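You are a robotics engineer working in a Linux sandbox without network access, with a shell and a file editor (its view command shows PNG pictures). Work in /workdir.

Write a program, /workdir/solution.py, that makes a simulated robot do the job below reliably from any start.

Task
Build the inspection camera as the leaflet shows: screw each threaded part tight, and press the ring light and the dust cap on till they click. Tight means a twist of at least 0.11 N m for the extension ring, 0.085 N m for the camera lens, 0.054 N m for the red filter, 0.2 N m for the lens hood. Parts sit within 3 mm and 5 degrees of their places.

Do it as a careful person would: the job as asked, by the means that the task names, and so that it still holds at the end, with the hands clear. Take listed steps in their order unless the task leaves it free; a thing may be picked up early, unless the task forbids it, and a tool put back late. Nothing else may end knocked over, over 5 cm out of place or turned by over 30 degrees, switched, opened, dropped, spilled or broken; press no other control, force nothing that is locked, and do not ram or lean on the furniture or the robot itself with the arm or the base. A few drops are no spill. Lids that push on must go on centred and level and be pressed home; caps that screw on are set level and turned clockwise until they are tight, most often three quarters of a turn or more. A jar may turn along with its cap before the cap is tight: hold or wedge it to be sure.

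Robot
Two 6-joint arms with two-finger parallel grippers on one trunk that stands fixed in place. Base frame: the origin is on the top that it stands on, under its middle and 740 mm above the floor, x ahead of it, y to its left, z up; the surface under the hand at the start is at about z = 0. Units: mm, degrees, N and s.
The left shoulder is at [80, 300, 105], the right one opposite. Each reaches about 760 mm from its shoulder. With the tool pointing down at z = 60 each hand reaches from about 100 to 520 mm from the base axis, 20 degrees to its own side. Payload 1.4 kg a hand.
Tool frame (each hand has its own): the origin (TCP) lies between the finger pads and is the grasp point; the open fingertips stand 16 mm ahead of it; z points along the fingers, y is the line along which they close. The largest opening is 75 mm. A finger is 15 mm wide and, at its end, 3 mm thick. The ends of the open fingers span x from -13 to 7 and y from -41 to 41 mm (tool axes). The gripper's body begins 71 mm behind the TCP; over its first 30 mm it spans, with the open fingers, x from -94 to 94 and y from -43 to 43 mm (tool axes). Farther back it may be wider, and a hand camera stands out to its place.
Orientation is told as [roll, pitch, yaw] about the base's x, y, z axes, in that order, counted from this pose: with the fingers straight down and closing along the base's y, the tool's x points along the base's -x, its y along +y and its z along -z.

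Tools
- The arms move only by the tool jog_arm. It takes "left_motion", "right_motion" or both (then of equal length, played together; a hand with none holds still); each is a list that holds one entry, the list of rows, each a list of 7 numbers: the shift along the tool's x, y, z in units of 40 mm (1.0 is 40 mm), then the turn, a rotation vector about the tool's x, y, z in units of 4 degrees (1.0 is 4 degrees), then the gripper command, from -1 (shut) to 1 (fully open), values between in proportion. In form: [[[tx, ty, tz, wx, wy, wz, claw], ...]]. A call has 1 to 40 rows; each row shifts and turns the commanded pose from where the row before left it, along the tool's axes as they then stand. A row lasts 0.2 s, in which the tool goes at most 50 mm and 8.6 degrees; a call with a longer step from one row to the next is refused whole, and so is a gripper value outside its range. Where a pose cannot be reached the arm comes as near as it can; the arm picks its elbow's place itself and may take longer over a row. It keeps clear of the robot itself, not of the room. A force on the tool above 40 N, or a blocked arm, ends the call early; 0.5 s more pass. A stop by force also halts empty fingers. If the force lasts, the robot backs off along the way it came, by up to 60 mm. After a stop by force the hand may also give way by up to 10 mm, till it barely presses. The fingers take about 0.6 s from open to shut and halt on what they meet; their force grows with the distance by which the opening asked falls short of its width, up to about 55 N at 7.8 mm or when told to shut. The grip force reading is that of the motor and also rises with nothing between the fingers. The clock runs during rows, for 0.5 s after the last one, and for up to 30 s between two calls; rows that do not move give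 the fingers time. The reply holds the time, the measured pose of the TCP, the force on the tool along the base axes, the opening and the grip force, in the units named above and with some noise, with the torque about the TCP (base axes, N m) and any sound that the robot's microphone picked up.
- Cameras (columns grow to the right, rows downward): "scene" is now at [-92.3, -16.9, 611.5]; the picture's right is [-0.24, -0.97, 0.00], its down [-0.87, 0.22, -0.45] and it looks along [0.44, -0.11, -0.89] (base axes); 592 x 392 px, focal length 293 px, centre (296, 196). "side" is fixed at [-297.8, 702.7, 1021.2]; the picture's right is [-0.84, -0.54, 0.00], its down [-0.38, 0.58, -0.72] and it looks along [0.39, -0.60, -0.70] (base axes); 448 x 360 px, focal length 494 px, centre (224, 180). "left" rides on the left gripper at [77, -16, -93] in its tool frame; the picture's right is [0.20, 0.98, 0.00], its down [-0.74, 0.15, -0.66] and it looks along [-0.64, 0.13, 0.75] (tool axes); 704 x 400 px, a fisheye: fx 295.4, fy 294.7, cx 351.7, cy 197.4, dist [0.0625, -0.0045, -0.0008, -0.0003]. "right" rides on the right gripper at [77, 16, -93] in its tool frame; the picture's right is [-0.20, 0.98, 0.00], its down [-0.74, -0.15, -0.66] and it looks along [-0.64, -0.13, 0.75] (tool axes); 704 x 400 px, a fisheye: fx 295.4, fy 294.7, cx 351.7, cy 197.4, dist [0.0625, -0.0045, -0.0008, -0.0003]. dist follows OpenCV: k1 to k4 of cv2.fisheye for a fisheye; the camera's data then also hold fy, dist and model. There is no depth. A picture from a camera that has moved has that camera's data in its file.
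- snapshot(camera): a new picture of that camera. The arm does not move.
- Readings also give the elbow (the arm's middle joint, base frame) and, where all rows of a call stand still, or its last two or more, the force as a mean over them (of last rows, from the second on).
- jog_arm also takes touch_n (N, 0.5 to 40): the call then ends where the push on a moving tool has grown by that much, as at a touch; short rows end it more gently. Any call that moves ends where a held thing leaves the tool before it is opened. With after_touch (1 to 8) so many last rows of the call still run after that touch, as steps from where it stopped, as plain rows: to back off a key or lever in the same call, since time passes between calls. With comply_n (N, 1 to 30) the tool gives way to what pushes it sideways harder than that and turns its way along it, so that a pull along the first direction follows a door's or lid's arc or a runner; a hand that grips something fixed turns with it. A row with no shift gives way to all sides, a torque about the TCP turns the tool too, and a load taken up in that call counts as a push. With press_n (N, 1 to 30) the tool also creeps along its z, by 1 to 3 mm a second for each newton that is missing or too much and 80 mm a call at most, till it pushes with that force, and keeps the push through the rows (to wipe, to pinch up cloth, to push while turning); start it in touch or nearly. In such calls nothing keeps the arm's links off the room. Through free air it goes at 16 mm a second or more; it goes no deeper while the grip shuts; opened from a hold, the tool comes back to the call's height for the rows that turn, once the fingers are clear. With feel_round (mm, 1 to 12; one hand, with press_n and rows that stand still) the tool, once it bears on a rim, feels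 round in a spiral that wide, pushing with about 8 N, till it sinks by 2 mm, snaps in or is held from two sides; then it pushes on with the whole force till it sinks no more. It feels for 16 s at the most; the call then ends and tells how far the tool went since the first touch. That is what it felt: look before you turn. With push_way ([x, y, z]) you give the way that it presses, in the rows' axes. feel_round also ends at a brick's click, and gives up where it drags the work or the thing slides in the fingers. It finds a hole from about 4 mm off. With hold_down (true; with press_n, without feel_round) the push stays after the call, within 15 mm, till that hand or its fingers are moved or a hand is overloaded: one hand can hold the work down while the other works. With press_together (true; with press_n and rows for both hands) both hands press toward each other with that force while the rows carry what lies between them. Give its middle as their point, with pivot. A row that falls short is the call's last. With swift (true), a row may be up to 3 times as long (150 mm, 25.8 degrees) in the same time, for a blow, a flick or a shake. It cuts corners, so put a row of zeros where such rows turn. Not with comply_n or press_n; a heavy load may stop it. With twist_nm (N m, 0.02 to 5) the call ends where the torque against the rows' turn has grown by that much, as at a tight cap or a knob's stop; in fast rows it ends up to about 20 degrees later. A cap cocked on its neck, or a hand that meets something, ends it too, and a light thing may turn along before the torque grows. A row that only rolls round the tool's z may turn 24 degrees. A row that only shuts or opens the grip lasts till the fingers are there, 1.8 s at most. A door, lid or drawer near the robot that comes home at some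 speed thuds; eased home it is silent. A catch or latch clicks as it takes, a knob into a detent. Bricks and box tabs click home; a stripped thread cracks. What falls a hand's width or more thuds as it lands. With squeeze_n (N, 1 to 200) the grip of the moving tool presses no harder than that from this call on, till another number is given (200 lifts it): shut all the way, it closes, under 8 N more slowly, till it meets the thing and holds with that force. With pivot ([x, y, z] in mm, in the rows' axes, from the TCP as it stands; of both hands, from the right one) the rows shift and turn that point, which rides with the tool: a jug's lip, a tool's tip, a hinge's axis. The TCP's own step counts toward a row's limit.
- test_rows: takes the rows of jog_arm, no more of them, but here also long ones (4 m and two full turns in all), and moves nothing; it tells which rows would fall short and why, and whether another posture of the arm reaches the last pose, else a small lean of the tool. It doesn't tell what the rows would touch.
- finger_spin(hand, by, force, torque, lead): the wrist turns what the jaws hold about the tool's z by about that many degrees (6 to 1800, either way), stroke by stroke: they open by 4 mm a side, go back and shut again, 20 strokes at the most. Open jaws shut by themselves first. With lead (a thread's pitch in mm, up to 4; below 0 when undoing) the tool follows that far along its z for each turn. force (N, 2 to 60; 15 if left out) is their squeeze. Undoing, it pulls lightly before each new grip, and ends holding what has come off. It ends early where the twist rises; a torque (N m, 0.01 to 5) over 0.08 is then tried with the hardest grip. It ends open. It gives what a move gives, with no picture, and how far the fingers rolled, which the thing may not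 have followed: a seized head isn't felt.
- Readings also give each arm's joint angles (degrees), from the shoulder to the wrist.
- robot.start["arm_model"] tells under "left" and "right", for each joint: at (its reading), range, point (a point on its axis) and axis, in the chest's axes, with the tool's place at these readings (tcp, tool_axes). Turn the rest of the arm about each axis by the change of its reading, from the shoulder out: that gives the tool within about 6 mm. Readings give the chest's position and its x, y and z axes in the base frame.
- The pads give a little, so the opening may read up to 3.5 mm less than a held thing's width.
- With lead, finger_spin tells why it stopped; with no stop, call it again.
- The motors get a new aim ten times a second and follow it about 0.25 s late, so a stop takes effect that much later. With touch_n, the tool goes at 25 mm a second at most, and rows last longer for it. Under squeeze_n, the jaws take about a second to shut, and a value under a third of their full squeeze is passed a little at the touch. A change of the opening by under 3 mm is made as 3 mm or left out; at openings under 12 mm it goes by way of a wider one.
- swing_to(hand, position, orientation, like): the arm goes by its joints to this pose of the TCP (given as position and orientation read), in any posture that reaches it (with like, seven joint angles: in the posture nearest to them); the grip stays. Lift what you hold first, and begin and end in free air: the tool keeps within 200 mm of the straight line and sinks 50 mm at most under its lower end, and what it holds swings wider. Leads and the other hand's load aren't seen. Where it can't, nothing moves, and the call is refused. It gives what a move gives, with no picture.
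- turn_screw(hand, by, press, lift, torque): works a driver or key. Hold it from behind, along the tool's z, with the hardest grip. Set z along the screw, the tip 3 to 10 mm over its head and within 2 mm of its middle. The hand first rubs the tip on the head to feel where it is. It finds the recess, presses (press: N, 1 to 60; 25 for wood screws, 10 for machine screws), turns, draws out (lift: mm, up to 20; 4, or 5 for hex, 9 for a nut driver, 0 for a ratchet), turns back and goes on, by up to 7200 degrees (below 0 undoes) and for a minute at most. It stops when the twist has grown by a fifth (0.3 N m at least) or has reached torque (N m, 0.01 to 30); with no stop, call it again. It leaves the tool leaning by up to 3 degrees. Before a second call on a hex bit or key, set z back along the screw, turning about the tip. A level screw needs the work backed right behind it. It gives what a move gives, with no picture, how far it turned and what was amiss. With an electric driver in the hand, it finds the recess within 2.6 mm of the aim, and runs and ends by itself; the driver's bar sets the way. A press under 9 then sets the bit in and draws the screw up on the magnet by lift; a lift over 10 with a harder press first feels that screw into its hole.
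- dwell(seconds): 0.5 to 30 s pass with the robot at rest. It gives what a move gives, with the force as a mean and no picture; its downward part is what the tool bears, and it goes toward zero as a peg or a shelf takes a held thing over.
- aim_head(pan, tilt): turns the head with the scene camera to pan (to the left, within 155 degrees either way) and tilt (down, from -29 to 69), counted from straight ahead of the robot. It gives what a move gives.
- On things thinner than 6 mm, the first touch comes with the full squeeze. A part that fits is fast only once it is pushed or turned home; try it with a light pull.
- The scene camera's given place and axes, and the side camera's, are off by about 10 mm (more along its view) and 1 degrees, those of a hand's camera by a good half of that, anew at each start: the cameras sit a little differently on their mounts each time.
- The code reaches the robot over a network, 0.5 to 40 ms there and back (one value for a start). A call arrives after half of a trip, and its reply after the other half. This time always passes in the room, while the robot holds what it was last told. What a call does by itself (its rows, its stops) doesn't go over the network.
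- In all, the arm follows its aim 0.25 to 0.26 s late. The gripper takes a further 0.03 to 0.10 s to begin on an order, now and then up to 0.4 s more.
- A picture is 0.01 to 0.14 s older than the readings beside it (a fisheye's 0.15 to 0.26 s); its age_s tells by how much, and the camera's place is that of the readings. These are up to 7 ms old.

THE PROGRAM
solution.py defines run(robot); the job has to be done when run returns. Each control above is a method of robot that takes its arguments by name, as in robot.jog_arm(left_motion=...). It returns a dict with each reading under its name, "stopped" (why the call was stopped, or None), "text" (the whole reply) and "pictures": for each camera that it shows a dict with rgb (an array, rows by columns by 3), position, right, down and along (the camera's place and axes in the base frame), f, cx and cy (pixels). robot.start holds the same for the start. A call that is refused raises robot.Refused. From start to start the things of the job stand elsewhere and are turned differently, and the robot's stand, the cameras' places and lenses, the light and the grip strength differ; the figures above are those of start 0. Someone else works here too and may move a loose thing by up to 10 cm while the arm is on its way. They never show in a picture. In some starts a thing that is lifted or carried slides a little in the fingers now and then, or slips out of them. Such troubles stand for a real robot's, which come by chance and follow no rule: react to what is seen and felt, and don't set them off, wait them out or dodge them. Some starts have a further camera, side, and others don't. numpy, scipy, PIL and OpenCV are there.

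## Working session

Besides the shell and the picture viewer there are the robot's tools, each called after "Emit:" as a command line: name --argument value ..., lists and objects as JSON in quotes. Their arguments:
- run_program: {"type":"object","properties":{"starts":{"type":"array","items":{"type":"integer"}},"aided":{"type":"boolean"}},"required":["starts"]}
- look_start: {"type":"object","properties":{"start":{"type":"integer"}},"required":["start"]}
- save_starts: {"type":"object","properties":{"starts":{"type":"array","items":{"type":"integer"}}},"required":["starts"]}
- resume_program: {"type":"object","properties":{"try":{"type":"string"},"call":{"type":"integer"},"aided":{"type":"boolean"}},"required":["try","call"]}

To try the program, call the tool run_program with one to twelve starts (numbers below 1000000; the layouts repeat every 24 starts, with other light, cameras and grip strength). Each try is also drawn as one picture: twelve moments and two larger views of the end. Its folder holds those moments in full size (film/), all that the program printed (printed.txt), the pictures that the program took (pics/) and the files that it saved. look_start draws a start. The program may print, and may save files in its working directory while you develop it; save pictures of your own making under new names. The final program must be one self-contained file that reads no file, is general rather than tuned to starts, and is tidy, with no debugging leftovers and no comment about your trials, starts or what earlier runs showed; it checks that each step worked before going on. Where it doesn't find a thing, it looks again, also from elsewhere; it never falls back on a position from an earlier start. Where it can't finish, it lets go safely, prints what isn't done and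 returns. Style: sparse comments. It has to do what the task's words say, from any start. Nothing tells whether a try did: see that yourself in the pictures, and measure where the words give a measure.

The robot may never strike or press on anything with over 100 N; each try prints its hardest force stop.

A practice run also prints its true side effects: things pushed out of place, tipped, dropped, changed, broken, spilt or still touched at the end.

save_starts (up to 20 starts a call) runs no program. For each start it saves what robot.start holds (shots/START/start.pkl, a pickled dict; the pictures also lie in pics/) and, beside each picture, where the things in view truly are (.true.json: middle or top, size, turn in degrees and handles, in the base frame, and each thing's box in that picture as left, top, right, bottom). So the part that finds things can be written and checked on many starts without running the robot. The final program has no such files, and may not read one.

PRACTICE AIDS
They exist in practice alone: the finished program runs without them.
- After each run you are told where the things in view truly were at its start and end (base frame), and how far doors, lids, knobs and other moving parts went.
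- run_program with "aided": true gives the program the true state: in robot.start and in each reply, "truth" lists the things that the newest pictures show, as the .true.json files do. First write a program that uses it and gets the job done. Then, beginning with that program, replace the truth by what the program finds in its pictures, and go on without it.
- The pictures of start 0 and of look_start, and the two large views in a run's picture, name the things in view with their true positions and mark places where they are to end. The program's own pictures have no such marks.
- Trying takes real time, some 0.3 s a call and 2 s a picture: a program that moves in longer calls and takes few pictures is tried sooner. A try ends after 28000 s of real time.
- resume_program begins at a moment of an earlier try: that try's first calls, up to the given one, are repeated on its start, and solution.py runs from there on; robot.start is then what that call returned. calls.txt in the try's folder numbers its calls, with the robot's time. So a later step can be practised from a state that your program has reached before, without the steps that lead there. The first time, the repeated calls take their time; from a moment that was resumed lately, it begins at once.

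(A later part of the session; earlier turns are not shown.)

```bash
cd /workdir && ls && cat src/a_geometry.py src/b_vision.py
```

```text
an1.py
ba.py
base0.py
common.py
dev1.py
dev2.py
dev3.py
e1.py
e2.py
e3.py
e4.py
fingerfit.py
fingerfit2.py
fits.pkl
geofit.py
kin.py
kin0.py
kinfit.py
kinfit2.py
lay.py
mont.py
mounts.pkl
pics
pnp.pkl
runs
shots
showfit.py
solution.py
src
start0
v
"""Builds the inspection camera that the leaflet shows. Units: mm, degrees, N and N m."""
import cv2
import numpy as np
from scipy.spatial.transform import Rotation

UP = np.array([0.0, 0.0, 1.0])
DOWN = np.diag([-1.0, 1.0, -1.0])
SIDE = {'left': 1.0, 'right': -1.0}
JOINT_LOW = np.array([-148.0, -88, 20, -88, 2, -118])
JOINT_HIGH = np.array([173.0, 118, 175, 88, 178, 118])
WRIST = np.array([-44.0, 0.0, -166.3])


# ---------------------------------------------------------------- geometry

def rx(angle):
    c, s = np.cos(np.radians(angle)), np.sin(np.radians(angle))
    return np.array([[1, 0, 0], [0, c, -s], [0, s, c]])


def ry(angle):
    c, s = np.cos(np.radians(angle)), np.sin(np.radians(angle))
    return np.array([[c, 0, s], [0, 1, 0], [-s, 0, c]])


def rz(angle):
    c, s = np.cos(np.radians(angle)), np.sin(np.radians(angle))
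    return np.array([[c, -s, 0], [s, c, 0], [0, 0, 1]])


def rotation(vector):
    return cv2.Rodrigues(np.radians(np.array(vector, float)))[0]


def rotation_vector(matrix):
    return Rotation.from_matrix(matrix).as_rotvec(degrees=True)


def pose(position=(0, 0, 0), axes=np.eye(3)):
    T = np.eye(4)
    T[:3, :3], T[:3, 3] = axes, position
    return T


def nudge(six):
    return pose(six[:3], rotation(six[3:6]))


def inverse(T):
    return pose(-T[:3, :3].T @ T[:3, 3], T[:3, :3].T)


def apply(T, points):
    return np.asarray(points) @ T[:3, :3].T + T[:3, 3]


def length(vectors):
    return np.linalg.norm(vectors, axis=-1)


def unit(vectors):
    return vectors / np.maximum(length(vectors), 1e-9)[..., None]


def heading(vector):
    return np.degrees(np.arctan2(vector[1], vector[0]))


def wrap(angle, period=360.0):
    return (angle + period / 2) % period - period / 2


def tilt(T):
    return np.degrees(np.arccos(min(1.0, abs(T[2, 2]))))


# ---------------------------------------------------------------- kinematics

def linkage(hand, q):
    """Tool pose, and a point on and the direction of each joint axis."""
    s = SIDE[hand]
    p, R = np.array([60, 300 * s, 105.0]), rz(-s * q[0])
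    points, axes = [p], [-s * UP]
    for link, angle in (([20, 0, 0], q[1]), ([0, 0, 264], q[2] - 90), ([245, 0, 60], q[3] - 90)):
        p = p + R @ link
        points.append(p)
        axes.append(R[:, 1])
        R = R @ ry(angle)
    p = p + R @ [0, 0, -74]
    R = R @ rx(s * (q[4] - 90))
    points += [p, p]
    axes += [s * R[:, 0], s * R[:, 2]]
    R = R @ rz(s * q[5]) @ DOWN
    return pose(p - R @ WRIST, R), np.array(points), np.array(axes)


def forward(hand, q):
    return linkage(hand, q)[0]


def joints_for(hand, T):
    """Joint angles that put the tool at T; the elbow is left straight where T is too far."""
    s = SIDE[hand]
    w = apply(T, WRIST) - [60, 300 * s, 105]
    M = rz(-heading(w)) @ T[:3, :3] @ DOWN
    pitch, lean, roll = np.degrees([np.arctan2(M[0, 2], M[2, 2]), np.arcsin(-M[1, 2]),
                                    np.arctan2(M[1, 0], M[1, 1])])
    v = np.array([length(w[:2]) - 20, 0, w[2]]) + ry(pitch) @ [0, 0, 74]
    a, b, d = 264.0, np.hypot(245, 60), length(v)
    at_shoulder = np.arccos(np.clip((a * a + d * d - b * b) / (2 * a * d), -1, 1))
    at_elbow = np.arccos(np.clip((a * a + b * b - d * d) / (2 * a * b), -1, 1))
    shoulder = np.degrees(np.arctan2(v[0], v[2]) - at_shoulder)
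    elbow = 180 - np.degrees(at_elbow - np.arctan2(60, 245))
    return np.array([-s * heading(w), shoulder, elbow, pitch - shoulder - elbow + 180,
                     90 + s * lean, s * roll])


def joint_room(q):
    return min((q - JOINT_LOW).min(), (JOINT_HIGH - q).min())


# ---------------------------------------------------------------- pictures

CHANNELS = {'yellow': (0.5, 0.5, -1), 'red': (1, -0.5, -0.5), 'blue': (0, -1.4, 1.4),
            'pale': (1, 0, 0), 'dark': (0, -0.6, -0.4), 'grey': (1.6, -0.8, -0.4)}


class Picture:
    def __init__(self, data):
        self.rgb = np.asarray(data['rgb'], np.float32)
        self.focal = np.array([data['f'], data.get('fy', data['f'])])
        self.centre = np.array([data['cx'], data['cy']])
        self.dist = data.get('dist') if data.get('model') == 'fisheye' else None
        axes = np.column_stack([data['right'], data['down'], data['along']])
        self.given = pose(data['position'], Rotation.from_matrix(axes).as_matrix())
        self.usable = np.zeros(self.rgb.shape[:2], np.uint8)
        self.usable[4:-4, 4:-4] = 1
        if self.dist is not None:
            rows, columns = np.indices(self.usable.shape)
            self.usable[np.hypot(columns - self.centre[0], rows - self.centre[1]) > 1.12 * data['f']] = 0
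        self.channels = {}

    def project(self, points):
        """Pixels of points given in the camera's frame."""
        xy, z = points[..., :2], points[..., 2:]
        if self.dist is None:
            return xy / np.maximum(z, 1.0) * self.focal + self.centre
        r = np.maximum(length(xy), 1e-9)[..., None]
        angle = np.arctan2(r, z)
        angle = angle * np.polyval([*self.dist[::-1], 1], angle * angle)
        return xy / r * angle * self.focal + self.centre

    def channel(self, name):
        if name not in self.channels:
            self.channels[name] = cv2.GaussianBlur(self.rgb @ np.float32(CHANNELS[name]), (0, 0), 0.8)
        return self.channels[name]

    def sample(self, names, pixels):
        """Values at pixels[i, j], taken from the channel names[i]."""
        values = np.zeros(pixels.shape[:2], np.float32)
        for name in set(names):
            values[names == name] = cv2.remap(self.channel(name), pixels[names == name].astype(np.float32),
                                              None, cv2.INTER_CUBIC, borderMode=cv2.BORDER_REPLICATE)
        return values

    def shows(self, pixels):
        height, width = self.usable.shape
        index = np.rint(pixels).astype(int)
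        return self.usable[index[..., 1].clip(0, height - 1), index[..., 0].clip(0, width - 1)] > 0


class Outline:
    """Points on a thing's edges, each with its tangent and the side on which its channel falls."""

    def __init__(self, pieces):
        self.points = np.vstack([p[0] for p in pieces])
        self.tangents, self.falls = (np.vstack([np.broadcast_to(p[k], p[0].shape) for p in pieces])
                                     for k in (1, 2))
        self.channels = np.concatenate([np.full(len(p[0]), p[3]) for p in pieces])

    def keep(self, chosen):
        self.points, self.tangents = self.points[chosen], self.tangents[chosen]
        self.falls, self.channels = self.falls[chosen], self.channels[chosen]
        return self

    def drawn(self, picture, T):
        """Pixels and their normals, which point to the falling side."""
        pixels, ahead, aside = (picture.project(apply(T, self.points + 0.1 * step))
                                for step in (0, self.tangents, self.falls))
        normals = unit((ahead - pixels)[:, ::-1] * [1, -1])
        return pixels, normals * np.sign(((aside - pixels) * normals).sum(1))[:, None]


def line(start, end, falls, channel, spacing=1.2):
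    start, end = np.array(start, float), np.array(end, float)
    count = max(1, int(length(end - start) / spacing))
    return start + np.outer((np.arange(count) + 0.5) / count, end - start), unit(end - start), falls, channel


def circle(eye, radius, z, arc, outward, channel):
    """The 'near' or 'far' arc of a circle about z as seen from eye, or 'all' of it."""
    graze = np.arccos(min(1.0, radius / max(length(eye[:2]), 1e-6)))
    start, end = {'near': (-graze, graze), 'far': (graze, 2 * np.pi - graze), 'all': (0, 2 * np.pi)}[arc]
    count = max(1, int((end - start) * radius / 1.2))
    angles = np.radians(heading(eye)) + start + (end - start) * (np.arange(count) + 0.5) / count
    radial = np.column_stack([np.cos(angles), np.sin(angles), np.zeros(count)])
    return radial * radius + z * UP, np.cross(UP, radial), radial * outward, channel


def flanks(eye, radius, bottom, top, channel):
    graze = np.degrees(np.arccos(min(1.0, radius / max(length(eye[:2]), 1e-6))))
    radials = [rz(heading(eye) + side * graze)[:, 0] for side in (-1, 1)]
    return [line(r * radius + bottom * UP, r * radius + top * UP, r, channel) for r in radials]


def box(eye, half, top, corner, channel):
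    """Silhouette of a square block with rounded upright edges."""
    pieces = []
    for k in range(4):
        out, along = rz(90 * k)[:, 0], rz(90 * k)[:, 1]
        facing = eye @ out > half
        middle = out * half + (0.7 if facing else top) * UP
        pieces.append(line(middle - along * (half - 4), middle + along * (half - 4), out, channel))
        if facing != (eye @ along > half):
            foot = (out + along) * (half - corner)
            across = unit(np.cross(UP, eye - foot))
            across = across * np.sign(across @ foot)
            foot = foot + across * corner
            pieces.append(line(foot + 3 * UP, foot + (top - 3) * UP, across, channel))
    return pieces


def behind_cylinder(points, eye, radius, bottom, top):
    """Which points an upright solid cylinder hides from eye, all in the cylinder's frame."""
    ray = eye - points
    low, high = (np.clip((z - points[:, 2]) / ray[:, 2], 0, 1) for z in (bottom, top))
    nearest = -(points[:, :2] * ray[:, :2]).sum(1) / np.maximum((ray[:, :2] ** 2).sum(1), 1e-9)
    along = np.clip(nearest, low, high)[:, None]
    return (high > low) & (length(points[:, :2] + along * ray[:, :2]) < radius)


def find_edges(picture, outline, T, span):
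    """Nearest strong edge across each outline point: its pixel, normal and strength."""
    pixels, normals = outline.drawn(picture, T)
    steps = np.arange(-span - 1, span + 1.01, 0.5)
    profile = picture.sample(outline.channels, pixels[:, None] + steps[:, None] * normals[:, None])
    fall = profile[:, :-2] - profile[:, 2:]
    before, here, after = fall[:, :-2], fall[:, 1:-1], fall[:, 2:]
    peaks = here * ((here >= before) & (here > after))
    best = np.arange(len(pixels)), np.argmax(peaks * np.exp(-0.5 * (steps[2:-2] / span) ** 2), 1)
    bend = np.maximum(2 * here[best] - before[best] - after[best], 1e-6)
    shift = steps[2:-2][best[1]] + np.clip(0.25 * (after[best] - before[best]) / bend, -0.25, 0.25)
    return pixels + shift[:, None] * normals, normals, np.maximum(peaks[best], 0)


class Fit:
    """Pose of a thing in a camera's frame, from its edges. model(T) gives its outline at T."""

    def __init__(self, picture, model, guess, leeway, spans=(5, 3, 2, 2)):
        self.pose, self.support, self.count = guess, 0.0, 0
        self.information = np.zeros((6, 6))
        prior, moved = np.diag(1.0 / np.square(leeway)), np.zeros(6)
        for span in spans:
            outline = model(self.pose)
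            outline.keep(picture.shows(picture.project(apply(self.pose, outline.points))))
            self.count = len(outline.points)
            if self.count < 15:
                self.support = 0.0
                return
            edges, normals, strength = find_edges(picture, outline, self.pose, span)

            def misses(T):
                return ((edges - picture.project(apply(T, outline.points))) * normals).sum(1)

            miss = misses(self.pose)
            slopes = np.column_stack([(miss - misses(self.pose @ nudge(d * 0.01))) / 0.01 for d in np.eye(6)])
            step = np.zeros(6)
            for _ in range(5):
                weight = np.clip(strength / 8, 0, 1) ** 2 / (1 + ((miss - slopes @ step) / (0.4 * span)) ** 2) ** 2
                self.information = slopes.T @ (slopes * weight[:, None]) / 0.6 ** 2
                step = np.linalg.solve(self.information + prior, slopes.T @ (weight * miss) / 0.6 ** 2 - prior @ moved)
            self.pose, moved = self.pose @ nudge(step), moved + step
            self.support = np.mean((np.abs(misses(self.pose)) < 1.0) & (strength > 2.5))


def search(picture, model, guess, radius, yaws=(0,)):
    """Best match of a thing that has slid up to radius from guess on its own ground plane."""
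    step = max(1.0, 1.8 * length(guess[:3, 3]) / picture.focal[0])
    grid = np.arange(-np.ceil(radius / step), np.ceil(radius / step) + 1) * step
    shifts = np.array([(x, y, 0) for x in grid for y in grid if np.hypot(x, y) <= radius + step])
    best_score, best = -np.inf, guess
    for yaw in yaws:
        T = guess @ pose(axes=rz(yaw))
        outline = model(T)
        outline.keep(slice(None, None, max(1, len(outline.points) // 60)))
        if len(outline.points) < 10:
            continue
        normals = 1.5 * outline.drawn(picture, T)[1][:, None]
        pixels = picture.project(apply(T, outline.points[:, None] + shifts))
        fall = picture.sample(outline.channels, pixels - normals) - picture.sample(outline.channels, pixels + normals)
        scores = (np.tanh(fall / 20) * picture.shows(pixels)).mean(0)
        if scores.max() > best_score:
            best_score, best = scores.max(), T @ pose(shifts[scores.argmax()])
    return best
```

```bash
cd /workdir && cat common.py geofit.py showfit.py mont.py lay.py
```

```text
import glob as _g
for _f in sorted(_g.glob('/workdir/src/[a-z]_*.py')): exec(compile(open(_f).read(),_f,'exec'))
from mont import *
from scipy.optimize import least_squares
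import scipy.sparse as sp
np.set_printoptions(precision=2,suppress=True,linewidth=200)
def readpose(r,h): return pose(r[h+'_position'],Rotation.from_euler('xyz',r[h+'_orientation'],degrees=True).as_matrix()@DOWN)
def views(run):
    d=load(run);last=d['start'];out=[]
    for i,e in enumerate(d['log']):
        if 'time' in e['r']: last=e['r']
        for c,p in e['r'].get('pictures',{}).items():
            if 'png' in p: p['rgb']=cv2.imdecode(p['png'],1)
            out.append(dict(cam=c,data=p,r=last,tag=e['tag'],truth=e['r'].get('truth'),i=i+1,cmd=e.get('cmd',{}).get(c)))
    return out
def true_pose(t):
    c=np.array(t['centre'],float);R=rz(t['yaw'])
    if t['name']=='camera body': c=c-4.5*R[:,1]
    return pose([c[0],c[1],t['foot_top_z'][0]],R)
RUNS=['7.1','7.3','7.4','7.13','7.15','7.17']
from common import *
NOM,E=pickle.load(open('mounts.pkl','rb'))
E['7.1right']=np.array([0,0,0,0,0,0.])
G={'extension ring':[('far',15.5,15.8,1,'yellow'),('near',15.2,4,1,'yellow'),('flank',15.5,5,15,'yellow')],
'camera lens':[('far',15.7,37.2,1,'dark'),('near',15.9,4.4,1,'dark'),('flank',16.3,6,30,'dark')],
'red filter':[('far',15.9,12,1,'red'),('near',15.8,3,1,'dark'),('flank',16,4,11,'red'),('near',15.5,11.5,1,'red')],
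'ring light':[('far',27,57.7,1,'grey'),('near',27,57.7,1,'grey'),('near',25,57.7,-1,'pale'),('far',25,57.3,-1,'pale')],
'diffuser ring':[('far',24.4,11.9,1,'pale'),('near',24.35,0.2,1,'pale'),('flank',24.3,1,11,'pale'),('near',17.6,11.7,-1,'pale')],
'lens hood':[('far',29.3,20.6,1,'dark'),('near',29,0.3,1,'dark'),('flank',29.4,1,20,'dark'),('near',21.8,20.5,-1,'dark')],
'dust cap':[('far',26,6.6,1,'yellow'),('near',26,5,1,'yellow')],
'camera body':[('box',27.2,40.6,2,'blue'),('far',18.2,47.5,-1,'blue'),('near',18.2,47.5,1,'pale'),('near',13.5,47.5,-1,'pale')]}
G={k:[list(e) for e in v] for k,v in G.items()}
FING=np.array([[7.24,20.25,-41.22],[7.27,7.58,-10.72],[7.32,2.68,16.94],[6.6,.13,16.65],[-3.57,.05,16.6],[-16.29,.11,2.87],[-24.38,.62,-6.12],[-40.29,.06,-18.31]])
def fmodel(op):
    pcs=[]
    for sd in(-1,1):
        P=(FING+[0,op/2,0])*[1,sd,1]
        for k,fall in enumerate([(0,sd,0),(0,sd,0),(1,0,1)]+[(0,-sd,0)]*4): pcs.append(line(P[k],P[k+1],np.array(fall),'dark'))
    return Outline(pcs)
def fmask(p,C,op):
    for sd in(-1,1):
        P=(np.vstack([[[8,28,-58],[8,32,-70]][::-1],FING,[[-94,0,-65],[8,0,-70]]])+[0,op/2,0])*[1,sd,1]
        P=np.vstack([np.linspace(a,b,5) for a,b in zip(P,np.roll(P,-1,0))])
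        uv=np.rint(p.project(apply(inverse(C),P))).astype(np.int32)
        cv2.fillPoly(p.usable,[uv],0);cv2.polylines(p.usable,[uv],True,0,9)
    p.usable[305:]=0
def pieces(name,T,g=None):
    eye=inverse(T)[:3,3];out=[]
    for k,r,z,o,ch in (g or G[name]):
        pcs=box(eye,r,z,o,ch) if k=='box' else flanks(eye,r,z,o,ch) if k=='flank' else [circle(eye,r,z,k,o,ch)]
        out.append(pcs)
    return out
SZ={'extension ring':(15.5,16),'camera lens':(16,38),'red filter':(16,12),'ring light':(27,58),'diffuser ring':(24.5,12),'lens hood':(29,21),'dust cap':(26,8),'camera body':(38,48)}
def mk(name,others):
    def model(T):
        ps=pieces(name,T);o=Outline(sum(ps,[]));ids=np.concatenate([np.full(sum(len(q[0]) for q in p),i) for i,p in enumerate(ps)])
        hid=np.zeros(len(ids),bool)
        if name=='dust cap': hid|=behind_cylinder(o.points,inverse(T)[:3,3],13,7,22)
        for n,To in others.items():
            if n!=name: hid|=behind_cylinder(apply(inverse(To)@T,o.points),inverse(To)[:3,3],SZ[n][0]+2,0,SZ[n][1]+1)
        o.keep(~hid);o.ids=ids[~hid];return o
    return model
if __name__=='__main__':
  OUT=[]
  for r in RUNS:
    V=views(r)
    for h in SIDE:
        C=NOM[h]@nudge(E[r+h])
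        for v in V:
            if v['cam']==h and v['tag']=='fingers' and r+h=='7.1right':
                p=Picture(v['data']);C=inverse(Fit(p,lambda T:fmodel(v['r'][h+'_opening']),inverse(C),[5,5,5,.1,.1,.1],(20,12,8,5,3,2)).pose);print(inverse(NOM[h])@C)
        for v in V:
            if v['cam']!=h or v['tag']=='fingers': continue
            p=Picture(v['data']);fmask(p,C,v['r'][h+'_opening'])
            W=readpose(v['r'],h)@C
            TP={t['name']:true_pose(t) for t in v['truth'] if t['name'] in G}
            if v['tag'] not in TP: continue
            n=v['tag'];T0=inverse(W)@TP[n]
            T=search(p,mk(n,{}),T0,28);W=TP[n]@inverse(T)
            oth={n:inverse(W)@TP[n] for n in TP};fits={}
            for n in TP:
                if length(oth[n][:3,3])>330 or not p.shows(p.project(oth[n][:3,3])): continue
                T=search(p,mk(n,oth),oth[n],12)
                f=Fit(p,mk(n,oth),T,[8,8,8,3,3,3])
                if f.support>.6 and f.count>40: fits[n]=(f.pose,f.information,f.support,f.count,TP[n])
            OUT.append(dict(run=r,h=h,i=v['i'],tag=v['tag'],r=v['r'],C=C,fits=fits,given=p.given,cmd=v['cmd']))
  pickle.dump(OUT,open('fits.pkl','wb'))
  for n in G:
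    S=[o['fits'][n][2] for o in OUT if n in o['fits']];print(n,len(S),np.percentile(S,[10,50,90]),sum(n not in o['fits'] for o in OUT if o['tag']==n),sum(o['tag']==n for o in OUT))
from geofit import *
def overlay(p,o,T,half=60,z=4):
    uv=p.project(apply(T,o.points));c=np.rint(uv.mean(0)).astype(int)
    im=np.pad(p.rgb.astype(np.uint8),((200,200),(200,200),(0,0)))[c[1]+200-half:c[1]+200+half,c[0]+200-half:c[0]+200+half]
    im=cv2.resize((255*(im/255.)**.75).astype(np.uint8),None,fx=z,fy=z,interpolation=cv2.INTER_CUBIC)
    for u in uv[p.shows(uv)][::2]: cv2.circle(im,tuple(np.rint((u-c+half+.5)*z-.5).astype(int)),1,(255,0,255),-1)
    return im[::-1,::-1]
if __name__=='__main__':
  OUT=pickle.load(open('fits.pkl','rb'));ims=[];r=sys.argv[1]
  V={v['i']:v for v in views(r)}
  for n in G:
    o=min([o for o in OUT if o['run']==r and n in o['fits']],key=lambda o:length(o['fits'][n][0][:3,3]))
    p=Picture(V[o['i']]['data']);fmask(p,o['C'],75);T=o['fits'][n][0]
    ims.append(overlay(p,mk(n,{})(T),T,70,3))
  montage(ims,4)
import sys,pickle,glob,cv2,numpy as np
def folder(run):
    a,_,b=str(run).partition('.')
    return sorted(glob.glob(f'/workdir/runs/{int(a):03d}_'+(f'start{b}' if b else '*')))[0]
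def load(run):
    f=folder(run)+'/log.pkl'
    return pickle.load(open(f,'rb'))
def pics(run):
    d=load(run);out=[]
    for i,e in enumerate(d['log']):
        for c,p in e['r'].get('pictures',{}).items():
            p=dict(p,cam=c,i=i+1,tag=e['tag'],truth=e['r'].get('truth'))
            if 'png' in p: p['rgb']=cv2.imdecode(p['png'],1)
            out.append(p)
    return out
def montage(ims,cols=2,scale=1,name='v/a.png',labels=None):
    h=max(i.shape[0] for i in ims);w=max(i.shape[1] for i in ims)
    rows=-(-len(ims)//cols);m=np.zeros((rows*h,cols*w,3),np.uint8)
    for k,i in enumerate(ims): m[k//cols*h:k//cols*h+i.shape[0],k%cols*w:k%cols*w+i.shape[1]]=i
    m=cv2.resize(m,None,fx=scale,fy=scale,interpolation=cv2.INTER_CUBIC)
    for k,l in enumerate(labels or []): cv2.putText(m,str(l),(int(k%cols*w*scale)+3,int(k//cols*h*scale)+13),0,.45,(255,255,0),1)
    cv2.imwrite('/workdir/'+name,m[...,::-1])
if __name__=='__main__':
    P=pics(sys.argv[1]);sel=eval(sys.argv[2]) if len(sys.argv)>2 and sys.argv[2]!='all' else range(len(P))
    cols=int(sys.argv[3]) if len(sys.argv)>3 else 2;sc=float(sys.argv[4]) if len(sys.argv)>4 else 1
    crop=eval('np.s_['+sys.argv[5]+']') if len(sys.argv)>5 else np.s_[:,:]
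    sel=[k for k in sel if k<len(P)]
    print(len(P))
    montage([P[k]['rgb'][crop] for k in sel],cols,sc,labels=[f"{k} c{P[k]['i']} {P[k]['cam']} {P[k]['tag']}" for k in sel])
import json,glob,pickle,numpy as np
def truth(s):
    T={}
    for f in glob.glob(f'shots/{s}/pics/*.true.json'):
        for t in json.load(open(f))['things']: T[t['name']]=t
    return T
if __name__=='__main__':
    names=['camera body','extension ring','camera lens','red filter','ring light','diffuser ring','lens hood','dust cap','leaflet']
    print(names)
    for s in range(24):
        T=truth(s)
        d=pickle.load(open(f'shots/{s}/start.pkl','rb'))
        print('%2d'%s,' '.join('(%4d,%4d)'%tuple(T[n]['centre'][:2]) if n in T else '     --    ' for n in names),T['camera body']['yaw'],T['leaflet']['yaw'],set(T)-set(names),'side' in d['pictures'],np.round(d['left_position'][:2]),np.round(d['right_position'][:2]))
    for n in names: print(n,set(tuple(truth(s)[n]['size']+[truth(s)[n]['tilt']]) for s in range(24) if n in truth(s)))
```

```bash
cd /workdir && cat dev1.py dev2.py dev3.py; ls runs; cat kinfit2.py fingerfit2.py
```

```text
import cv2,pickle
class Rec:
    def __init__(s,robot):
        s._r=robot;s.start=robot.start;s.Refused=robot.Refused;s.log=[];s.tag='';s.arms=[]
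    def __getattr__(s,n):
        f=getattr(s._r,n)
        def g(**k):
            r=f(**k)
            s.log.append(dict(call=n,args=k,tag=s.tag,cmd={a.n:(a.p.copy(),a.R.copy()) for a in s.arms},r=r))
            return r
        return g
    def save(s):
        pickle.dump(dict(start=s.start,log=s.log),open('log.pkl','wb'))
def six(q): return np.array(q,float)[[0,1,3,4,5,6]]
class Arm:
    def __init__(s,robot,name):
        st=robot.start
        s.r=robot;s.n=name;s.last=st;robot.arms.append(s)
        s.p=np.array(st[name+'_position'],float);s.R=rpy(st[name+'_orientation']);s.g=1.
    @property
    def q(s): return six(s.last[s.n+'_joint angles'])
    @property
    def pos(s): return np.array(s.last[s.n+'_position'],float)
    @property
    def ori(s): return rpy(s.last[s.n+'_orientation'])
    def swing(s,p,R):
        q=ik(s.n,p,R);s.p=np.array(p,float);s.R=R
        s.last=s.r.swing_to(hand=s.n,position=[float(x) for x in p],orientation=[float(x) for x in eul(R)],like=[float(x) for x in np.insert(q,2,0)])
    def rows(s,p,R,step=45,ang=8,g=None,n=1):
        p=np.array(p,float)
        rv=rotvec(s.R.T@R)
        n=int(max(n,np.ceil(np.linalg.norm(p-s.p)/step),np.ceil(np.linalg.norm(rv)/ang)))
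        if g is not None: s.g=g
        d=(p-s.p)/n; out=[]; Rc=s.R
        for i in range(n):
            out.append([*(Rc.T@d/40),*(rv/n/4),s.g]); Rc=Rc@rot(rv/n)
            if margin(s.n,s.p+d*(i+1),Rc)<0: print('UNREACHABLE',s.p+d*(i+1),ik(s.n,s.p+d*(i+1),Rc))
        s.p=p;s.R=R
        return [[float(x) for x in r] for r in out]
    def jog(s,rows,**k):
        s.last=s.r.jog_arm(**{s.n+'_motion':[rows]},**k); return s.last
    def go(s,p,R=None,step=45,g=None,hold=0,n=1,ang=8,**k):
        rows=s.rows(p,s.R if R is None else R,step,ang,g=g,n=n)+[[0,0,0,0,0,0,s.g]]*hold
        return s.jog(rows,**k)
    def show(s,tag=''):
        l=s.last;n=s.n
        qc=ik(n,s.p,s.R)
        extra={k:v for k,v in l.items() if k not in STD and not k.startswith(('left_','right_')) and 'allow a turn' not in k}
        print(len(s.r.log),tag,n[0],'t',l['time'],'cmd',np.round(s.p,1),'pos',l[n+'_position'],l[n+'_orientation'],'F',l[n+'_ft_force'],l[n+'_ft_torque'],'op',l[n+'_opening'],l[n+'_gripper_force'],'dq',np.round(qc-s.q,2) if qc is not None else None,l['stopped'] or '',extra or '')
STD=('stopped','text','time','chest position','chest axes','head pan, tilt','truth','pictures','arm_model')
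np.set_printoptions(precision=2,suppress=True,linewidth=200)
def run(robot):
    rec=Rec(robot)
    try: main(rec)
    finally: rec.save()
BAND=np.array([0.4,1.0,0.85,1.1,1.1,0.85])
def tr(a,name):
    for t in a.last.get('truth') or []:
        if t['name']==name: return t
def qmeas(a):
    q=ik(a.n,a.pos,a.ori)
    return a.q if q is None else (a.q+q)/2
def place(a,p,R,g=None,tol=0.7,tries=4,verbose=True):
    qt=ik(a.n,p,R)
    for k in range(tries):
        e=qt-qmeas(a)
        qc=qt+BAND*np.sign(e)*(np.abs(e)>0.08)
        rows=a.rows(*fk(a.n,qc),step=25,ang=6,g=g)
        rows+=[[0,0,0,0,0,0,a.g]]*4
        rows+=a.rows(p,R)
        a.jog(rows)
        if verbose: print('   place',k,'e0',e,'e1',qt-qmeas(a),a.pos-p)
        if np.linalg.norm(a.pos-p)<tol: break
KP=np.array([80,80,80,10,10,10.])
def axis(t):
    c=np.array(t['centre']);a=np.radians(t['yaw']+90)
    return c-4.5*np.array([np.cos(a),np.sin(a),0]) if t['name']=='camera body' else c
def brief(a,*names):
    print('      ',' | '.join('%s %s yaw %s tilt %s z %s'%(n[:9],t['centre'],t['yaw'],t['tilt'],t['foot_top_z'])+str({k:v for k,v in t.items() if k not in('name','centre','yaw','tilt','foot_top_z','size','box')} or '') for n in names for t in [tr(a,n)] if t))
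def qpush(a,q,f): return np.degrees(jac(a.n,q).T@np.r_[0,0,-f,0,0,0]/KP)
def still(a,n): return [[0,0,0,0,0,0,a.g]]*n
003_start1
004_start1
005_start1
006_start1
007_start1
007_start13
007_start15
007_start17
007_start3
007_start4
from kinfit import *
OUT=pickle.load(open('pnp.pkl','rb'))
def fit2(r,h,use,verbose=True):
    O=[o for o in OUT if o['run']==r and o['h']==h]
    Q=[qof(o) for o in O];Gv=[grav(h,q) for q in Q];DQ=[np.clip(joints_for(h,pose(*o['cmd']))-q,-.3,.3)/.3 for o,q in zip(O,Q)]
    Ls=[np.linalg.cholesky(np.linalg.inv(o['cov']*4+np.diag(np.square([.2,.2,.2,.03,.03,.03])))).T for o in O]
    sig=np.r_[np.full(6,3.)*('o' in use),np.array([5,5,5,3,3,3])*('t' in use),np.array([0,.3,.3,1,1,0])*('g' in use),np.array([5,5,5,1,1,1])*('b' in use),np.full(6,.3)*('l' in use),np.full(6,.02)*('s' in use)]
    act=sig>0
    def full(y): x=np.zeros(len(sig));x[act]=y*sig[act];return x
    def cam(x,k): return pose([60,300*SIDE[h],-.7])@nudge(x[18:24])@pose([-60,-300*SIDE[h],0])@forward(h,Q[k]+x[:6]+x[12:18]*Gv[k]+x[24:30]*DQ[k]+x[30:36]*(Q[k]-[30,20,90,70,90,0]))@nudge(x[6:12])@O[k]['C']
    def d6(x,k): D=inverse(cam(x,k))@O[k]['W'];return np.r_[D[:3,3],rotation_vector(D[:3,:3])]
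    def res(y): x=full(y);return np.r_[np.concatenate([Ls[k]@d6(x,k) for k in range(len(O))]),y]
    s=least_squares(res,np.zeros(act.sum()),loss='soft_l1',f_scale=2);x=full(s.x)
    e=np.array([apply(O[k]['W'],[0,0,150])-apply(cam(x,k),[0,0,150]) for k in range(len(O))])
    print(r,h[0],use,'cost %.0f n %d'%(2*s.cost,6*len(O)),np.median(abs(e),0),*[f'{c}{x[6*i:6*i+6]*(100 if c=="s" else 1)}' for i,c in enumerate('otgbls') if c in use and verbose])
    return O,e,Q,DQ
if __name__=='__main__':
  for r,h in(('7.4','left'),('7.3','right'),('7.15','left')):
    for use in 'ot otg otb otl otgl otbl otgbl otgbls'.split(): fit2(r,h,use,False)
  for r in RUNS:
    for h in SIDE: fit2(r,h,'otgbl')
from common import *
V=[]
for r in RUNS:
    for v in views(r):
        if v['tag']=='fingers': V.append((r+v['cam'],v['cam'],Picture(v['data']),v['r']))
for s in range(24):
    d=pickle.load(open(f'shots/{s}/start.pkl','rb'))
    for h in SIDE: V.append((f'7.{s}'+h,h,Picture(d['pictures'][h]),d))
NOM={}
for h in SIDE:
    A=np.array([inverse(readpose(r,h))@p.given for k,hh,p,r in V if hh==h]);M=A.mean(0);NOM[h]=pose(M[:3,3],Rotation.from_matrix(M[:3,:3]).as_matrix());print(h,M[:3,3],A[:,:3,3].std(0),rotation_vector(M[:3,:3]))
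F=np.array([[7,20,-41],[7,7.6,-10.2],[7,2.7,17.4],[5.9,0.35,17.85],[-5.6,0,15.9],[-16,0,3],[-30,0,-16],[-52,0,-40]])
N=(24,12,2,6,8,10,12);NP=2*sum(N)
def model(op,F):
    pcs=[]
    for sd in(-1,1):
        P=(F+[0,op/2,0])*[1,sd,1]
        for k,fall in enumerate([(0,sd,0),(0,sd,0),(1,0,1)]+[(0,-sd,0)]*4):
            n=N[k];t=(np.arange(n)+1)/(n+1)
            pcs.append((P[k]+np.outer(t,P[k+1]-P[k]),unit(P[k+1]-P[k]),np.array(fall),'dark'))
    return Outline(pcs)
keys=sorted(set(v[0] for v in V));E={k:np.zeros(6) for k in keys}
for k,h,p,r in V:
    o=model(r[h+'_opening'],F);uv,n=o.drawn(p,inverse(NOM[h]))
    sh=np.array([(x,y) for x in range(-30,31,2) for y in range(-30,31,2)])
    fall=p.sample(o.channels,uv[:,None]+sh-3*n[:,None])-p.sample(o.channels,uv[:,None]+sh+3*n[:,None])
    b=sh[np.tanh(fall/20).mean(0).argmax()];E[k]=np.r_[-b*120/295,0,0,0,0]
from scipy.optimize._numdiff import approx_derivative
nf=F.size
for span in(10,8,5,3,2,2,2):
    obs=[find_edges(p,model(r[h+'_opening'],F),inverse(NOM[h]@nudge(E[k])),span) for k,h,p,r in V]
    x0=np.r_[F.ravel(),np.concatenate([E[k] for k in keys])]
    def res(x):
        F=x[:nf].reshape(-1,3);out=[];base=model(0,F).points;sg=np.repeat([-1,1],NP//2)[:,None]*[0,.5,0]
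        for (k,h,p,r),(e,n,s) in zip(V,obs):
            i=nf+6*keys.index(k)
            out.append(((e-p.project(apply(inverse(NOM[h]@nudge(x[i:i+6])),base+sg*r[h+'_opening'])))*n).sum(1)*np.clip(s/8,0,1))
        out.append((x[nf:].reshape(-1,6)/[4,4,4,.6,.6,.6]).ravel()*.3)
        out.append((x[:nf]-x0[:nf])*.1);out.append(F[4:,1]*5)
        return np.concatenate(out)
    S=sp.lil_matrix((len(res(x0)),len(x0)));S[:,:nf]=1
    for j,v in enumerate(V): i=nf+6*keys.index(v[0]);S[j*NP:(j+1)*NP,i:i+6]=1
    for i in range(6*len(keys)): S[NP*len(V)+i,nf+i]=1
    x=x0.copy()
    for it in range(4):
        r0=res(x);J=approx_derivative(res,x,'2-point',sparsity=S,f0=r0).tocsr();w=np.ones(len(r0));w[:NP*len(V)]=1/(1+(r0[:NP*len(V)]/(.25*span))**2)
        x=x-np.linalg.solve((J.T@sp.diags(w)@J).toarray(),J.T@(w*r0))
    F=x[:nf].reshape(-1,3);E={k:x[nf+6*i:nf+6+6*i] for i,k in enumerate(keys)}
    r0=res(x)[:NP*len(V)].reshape(-1,NP);print(span,np.median(abs(r0)))
print(F);A=np.array(list(E.values()));print(A.mean(0),A.std(0),abs(A).max(0));print(np.median(r0,0)[::3])
pickle.dump((NOM,E),open('mounts.pkl','wb'))
for r in RUNS: print(r,E[r+'left'],E[r+'right'])
```

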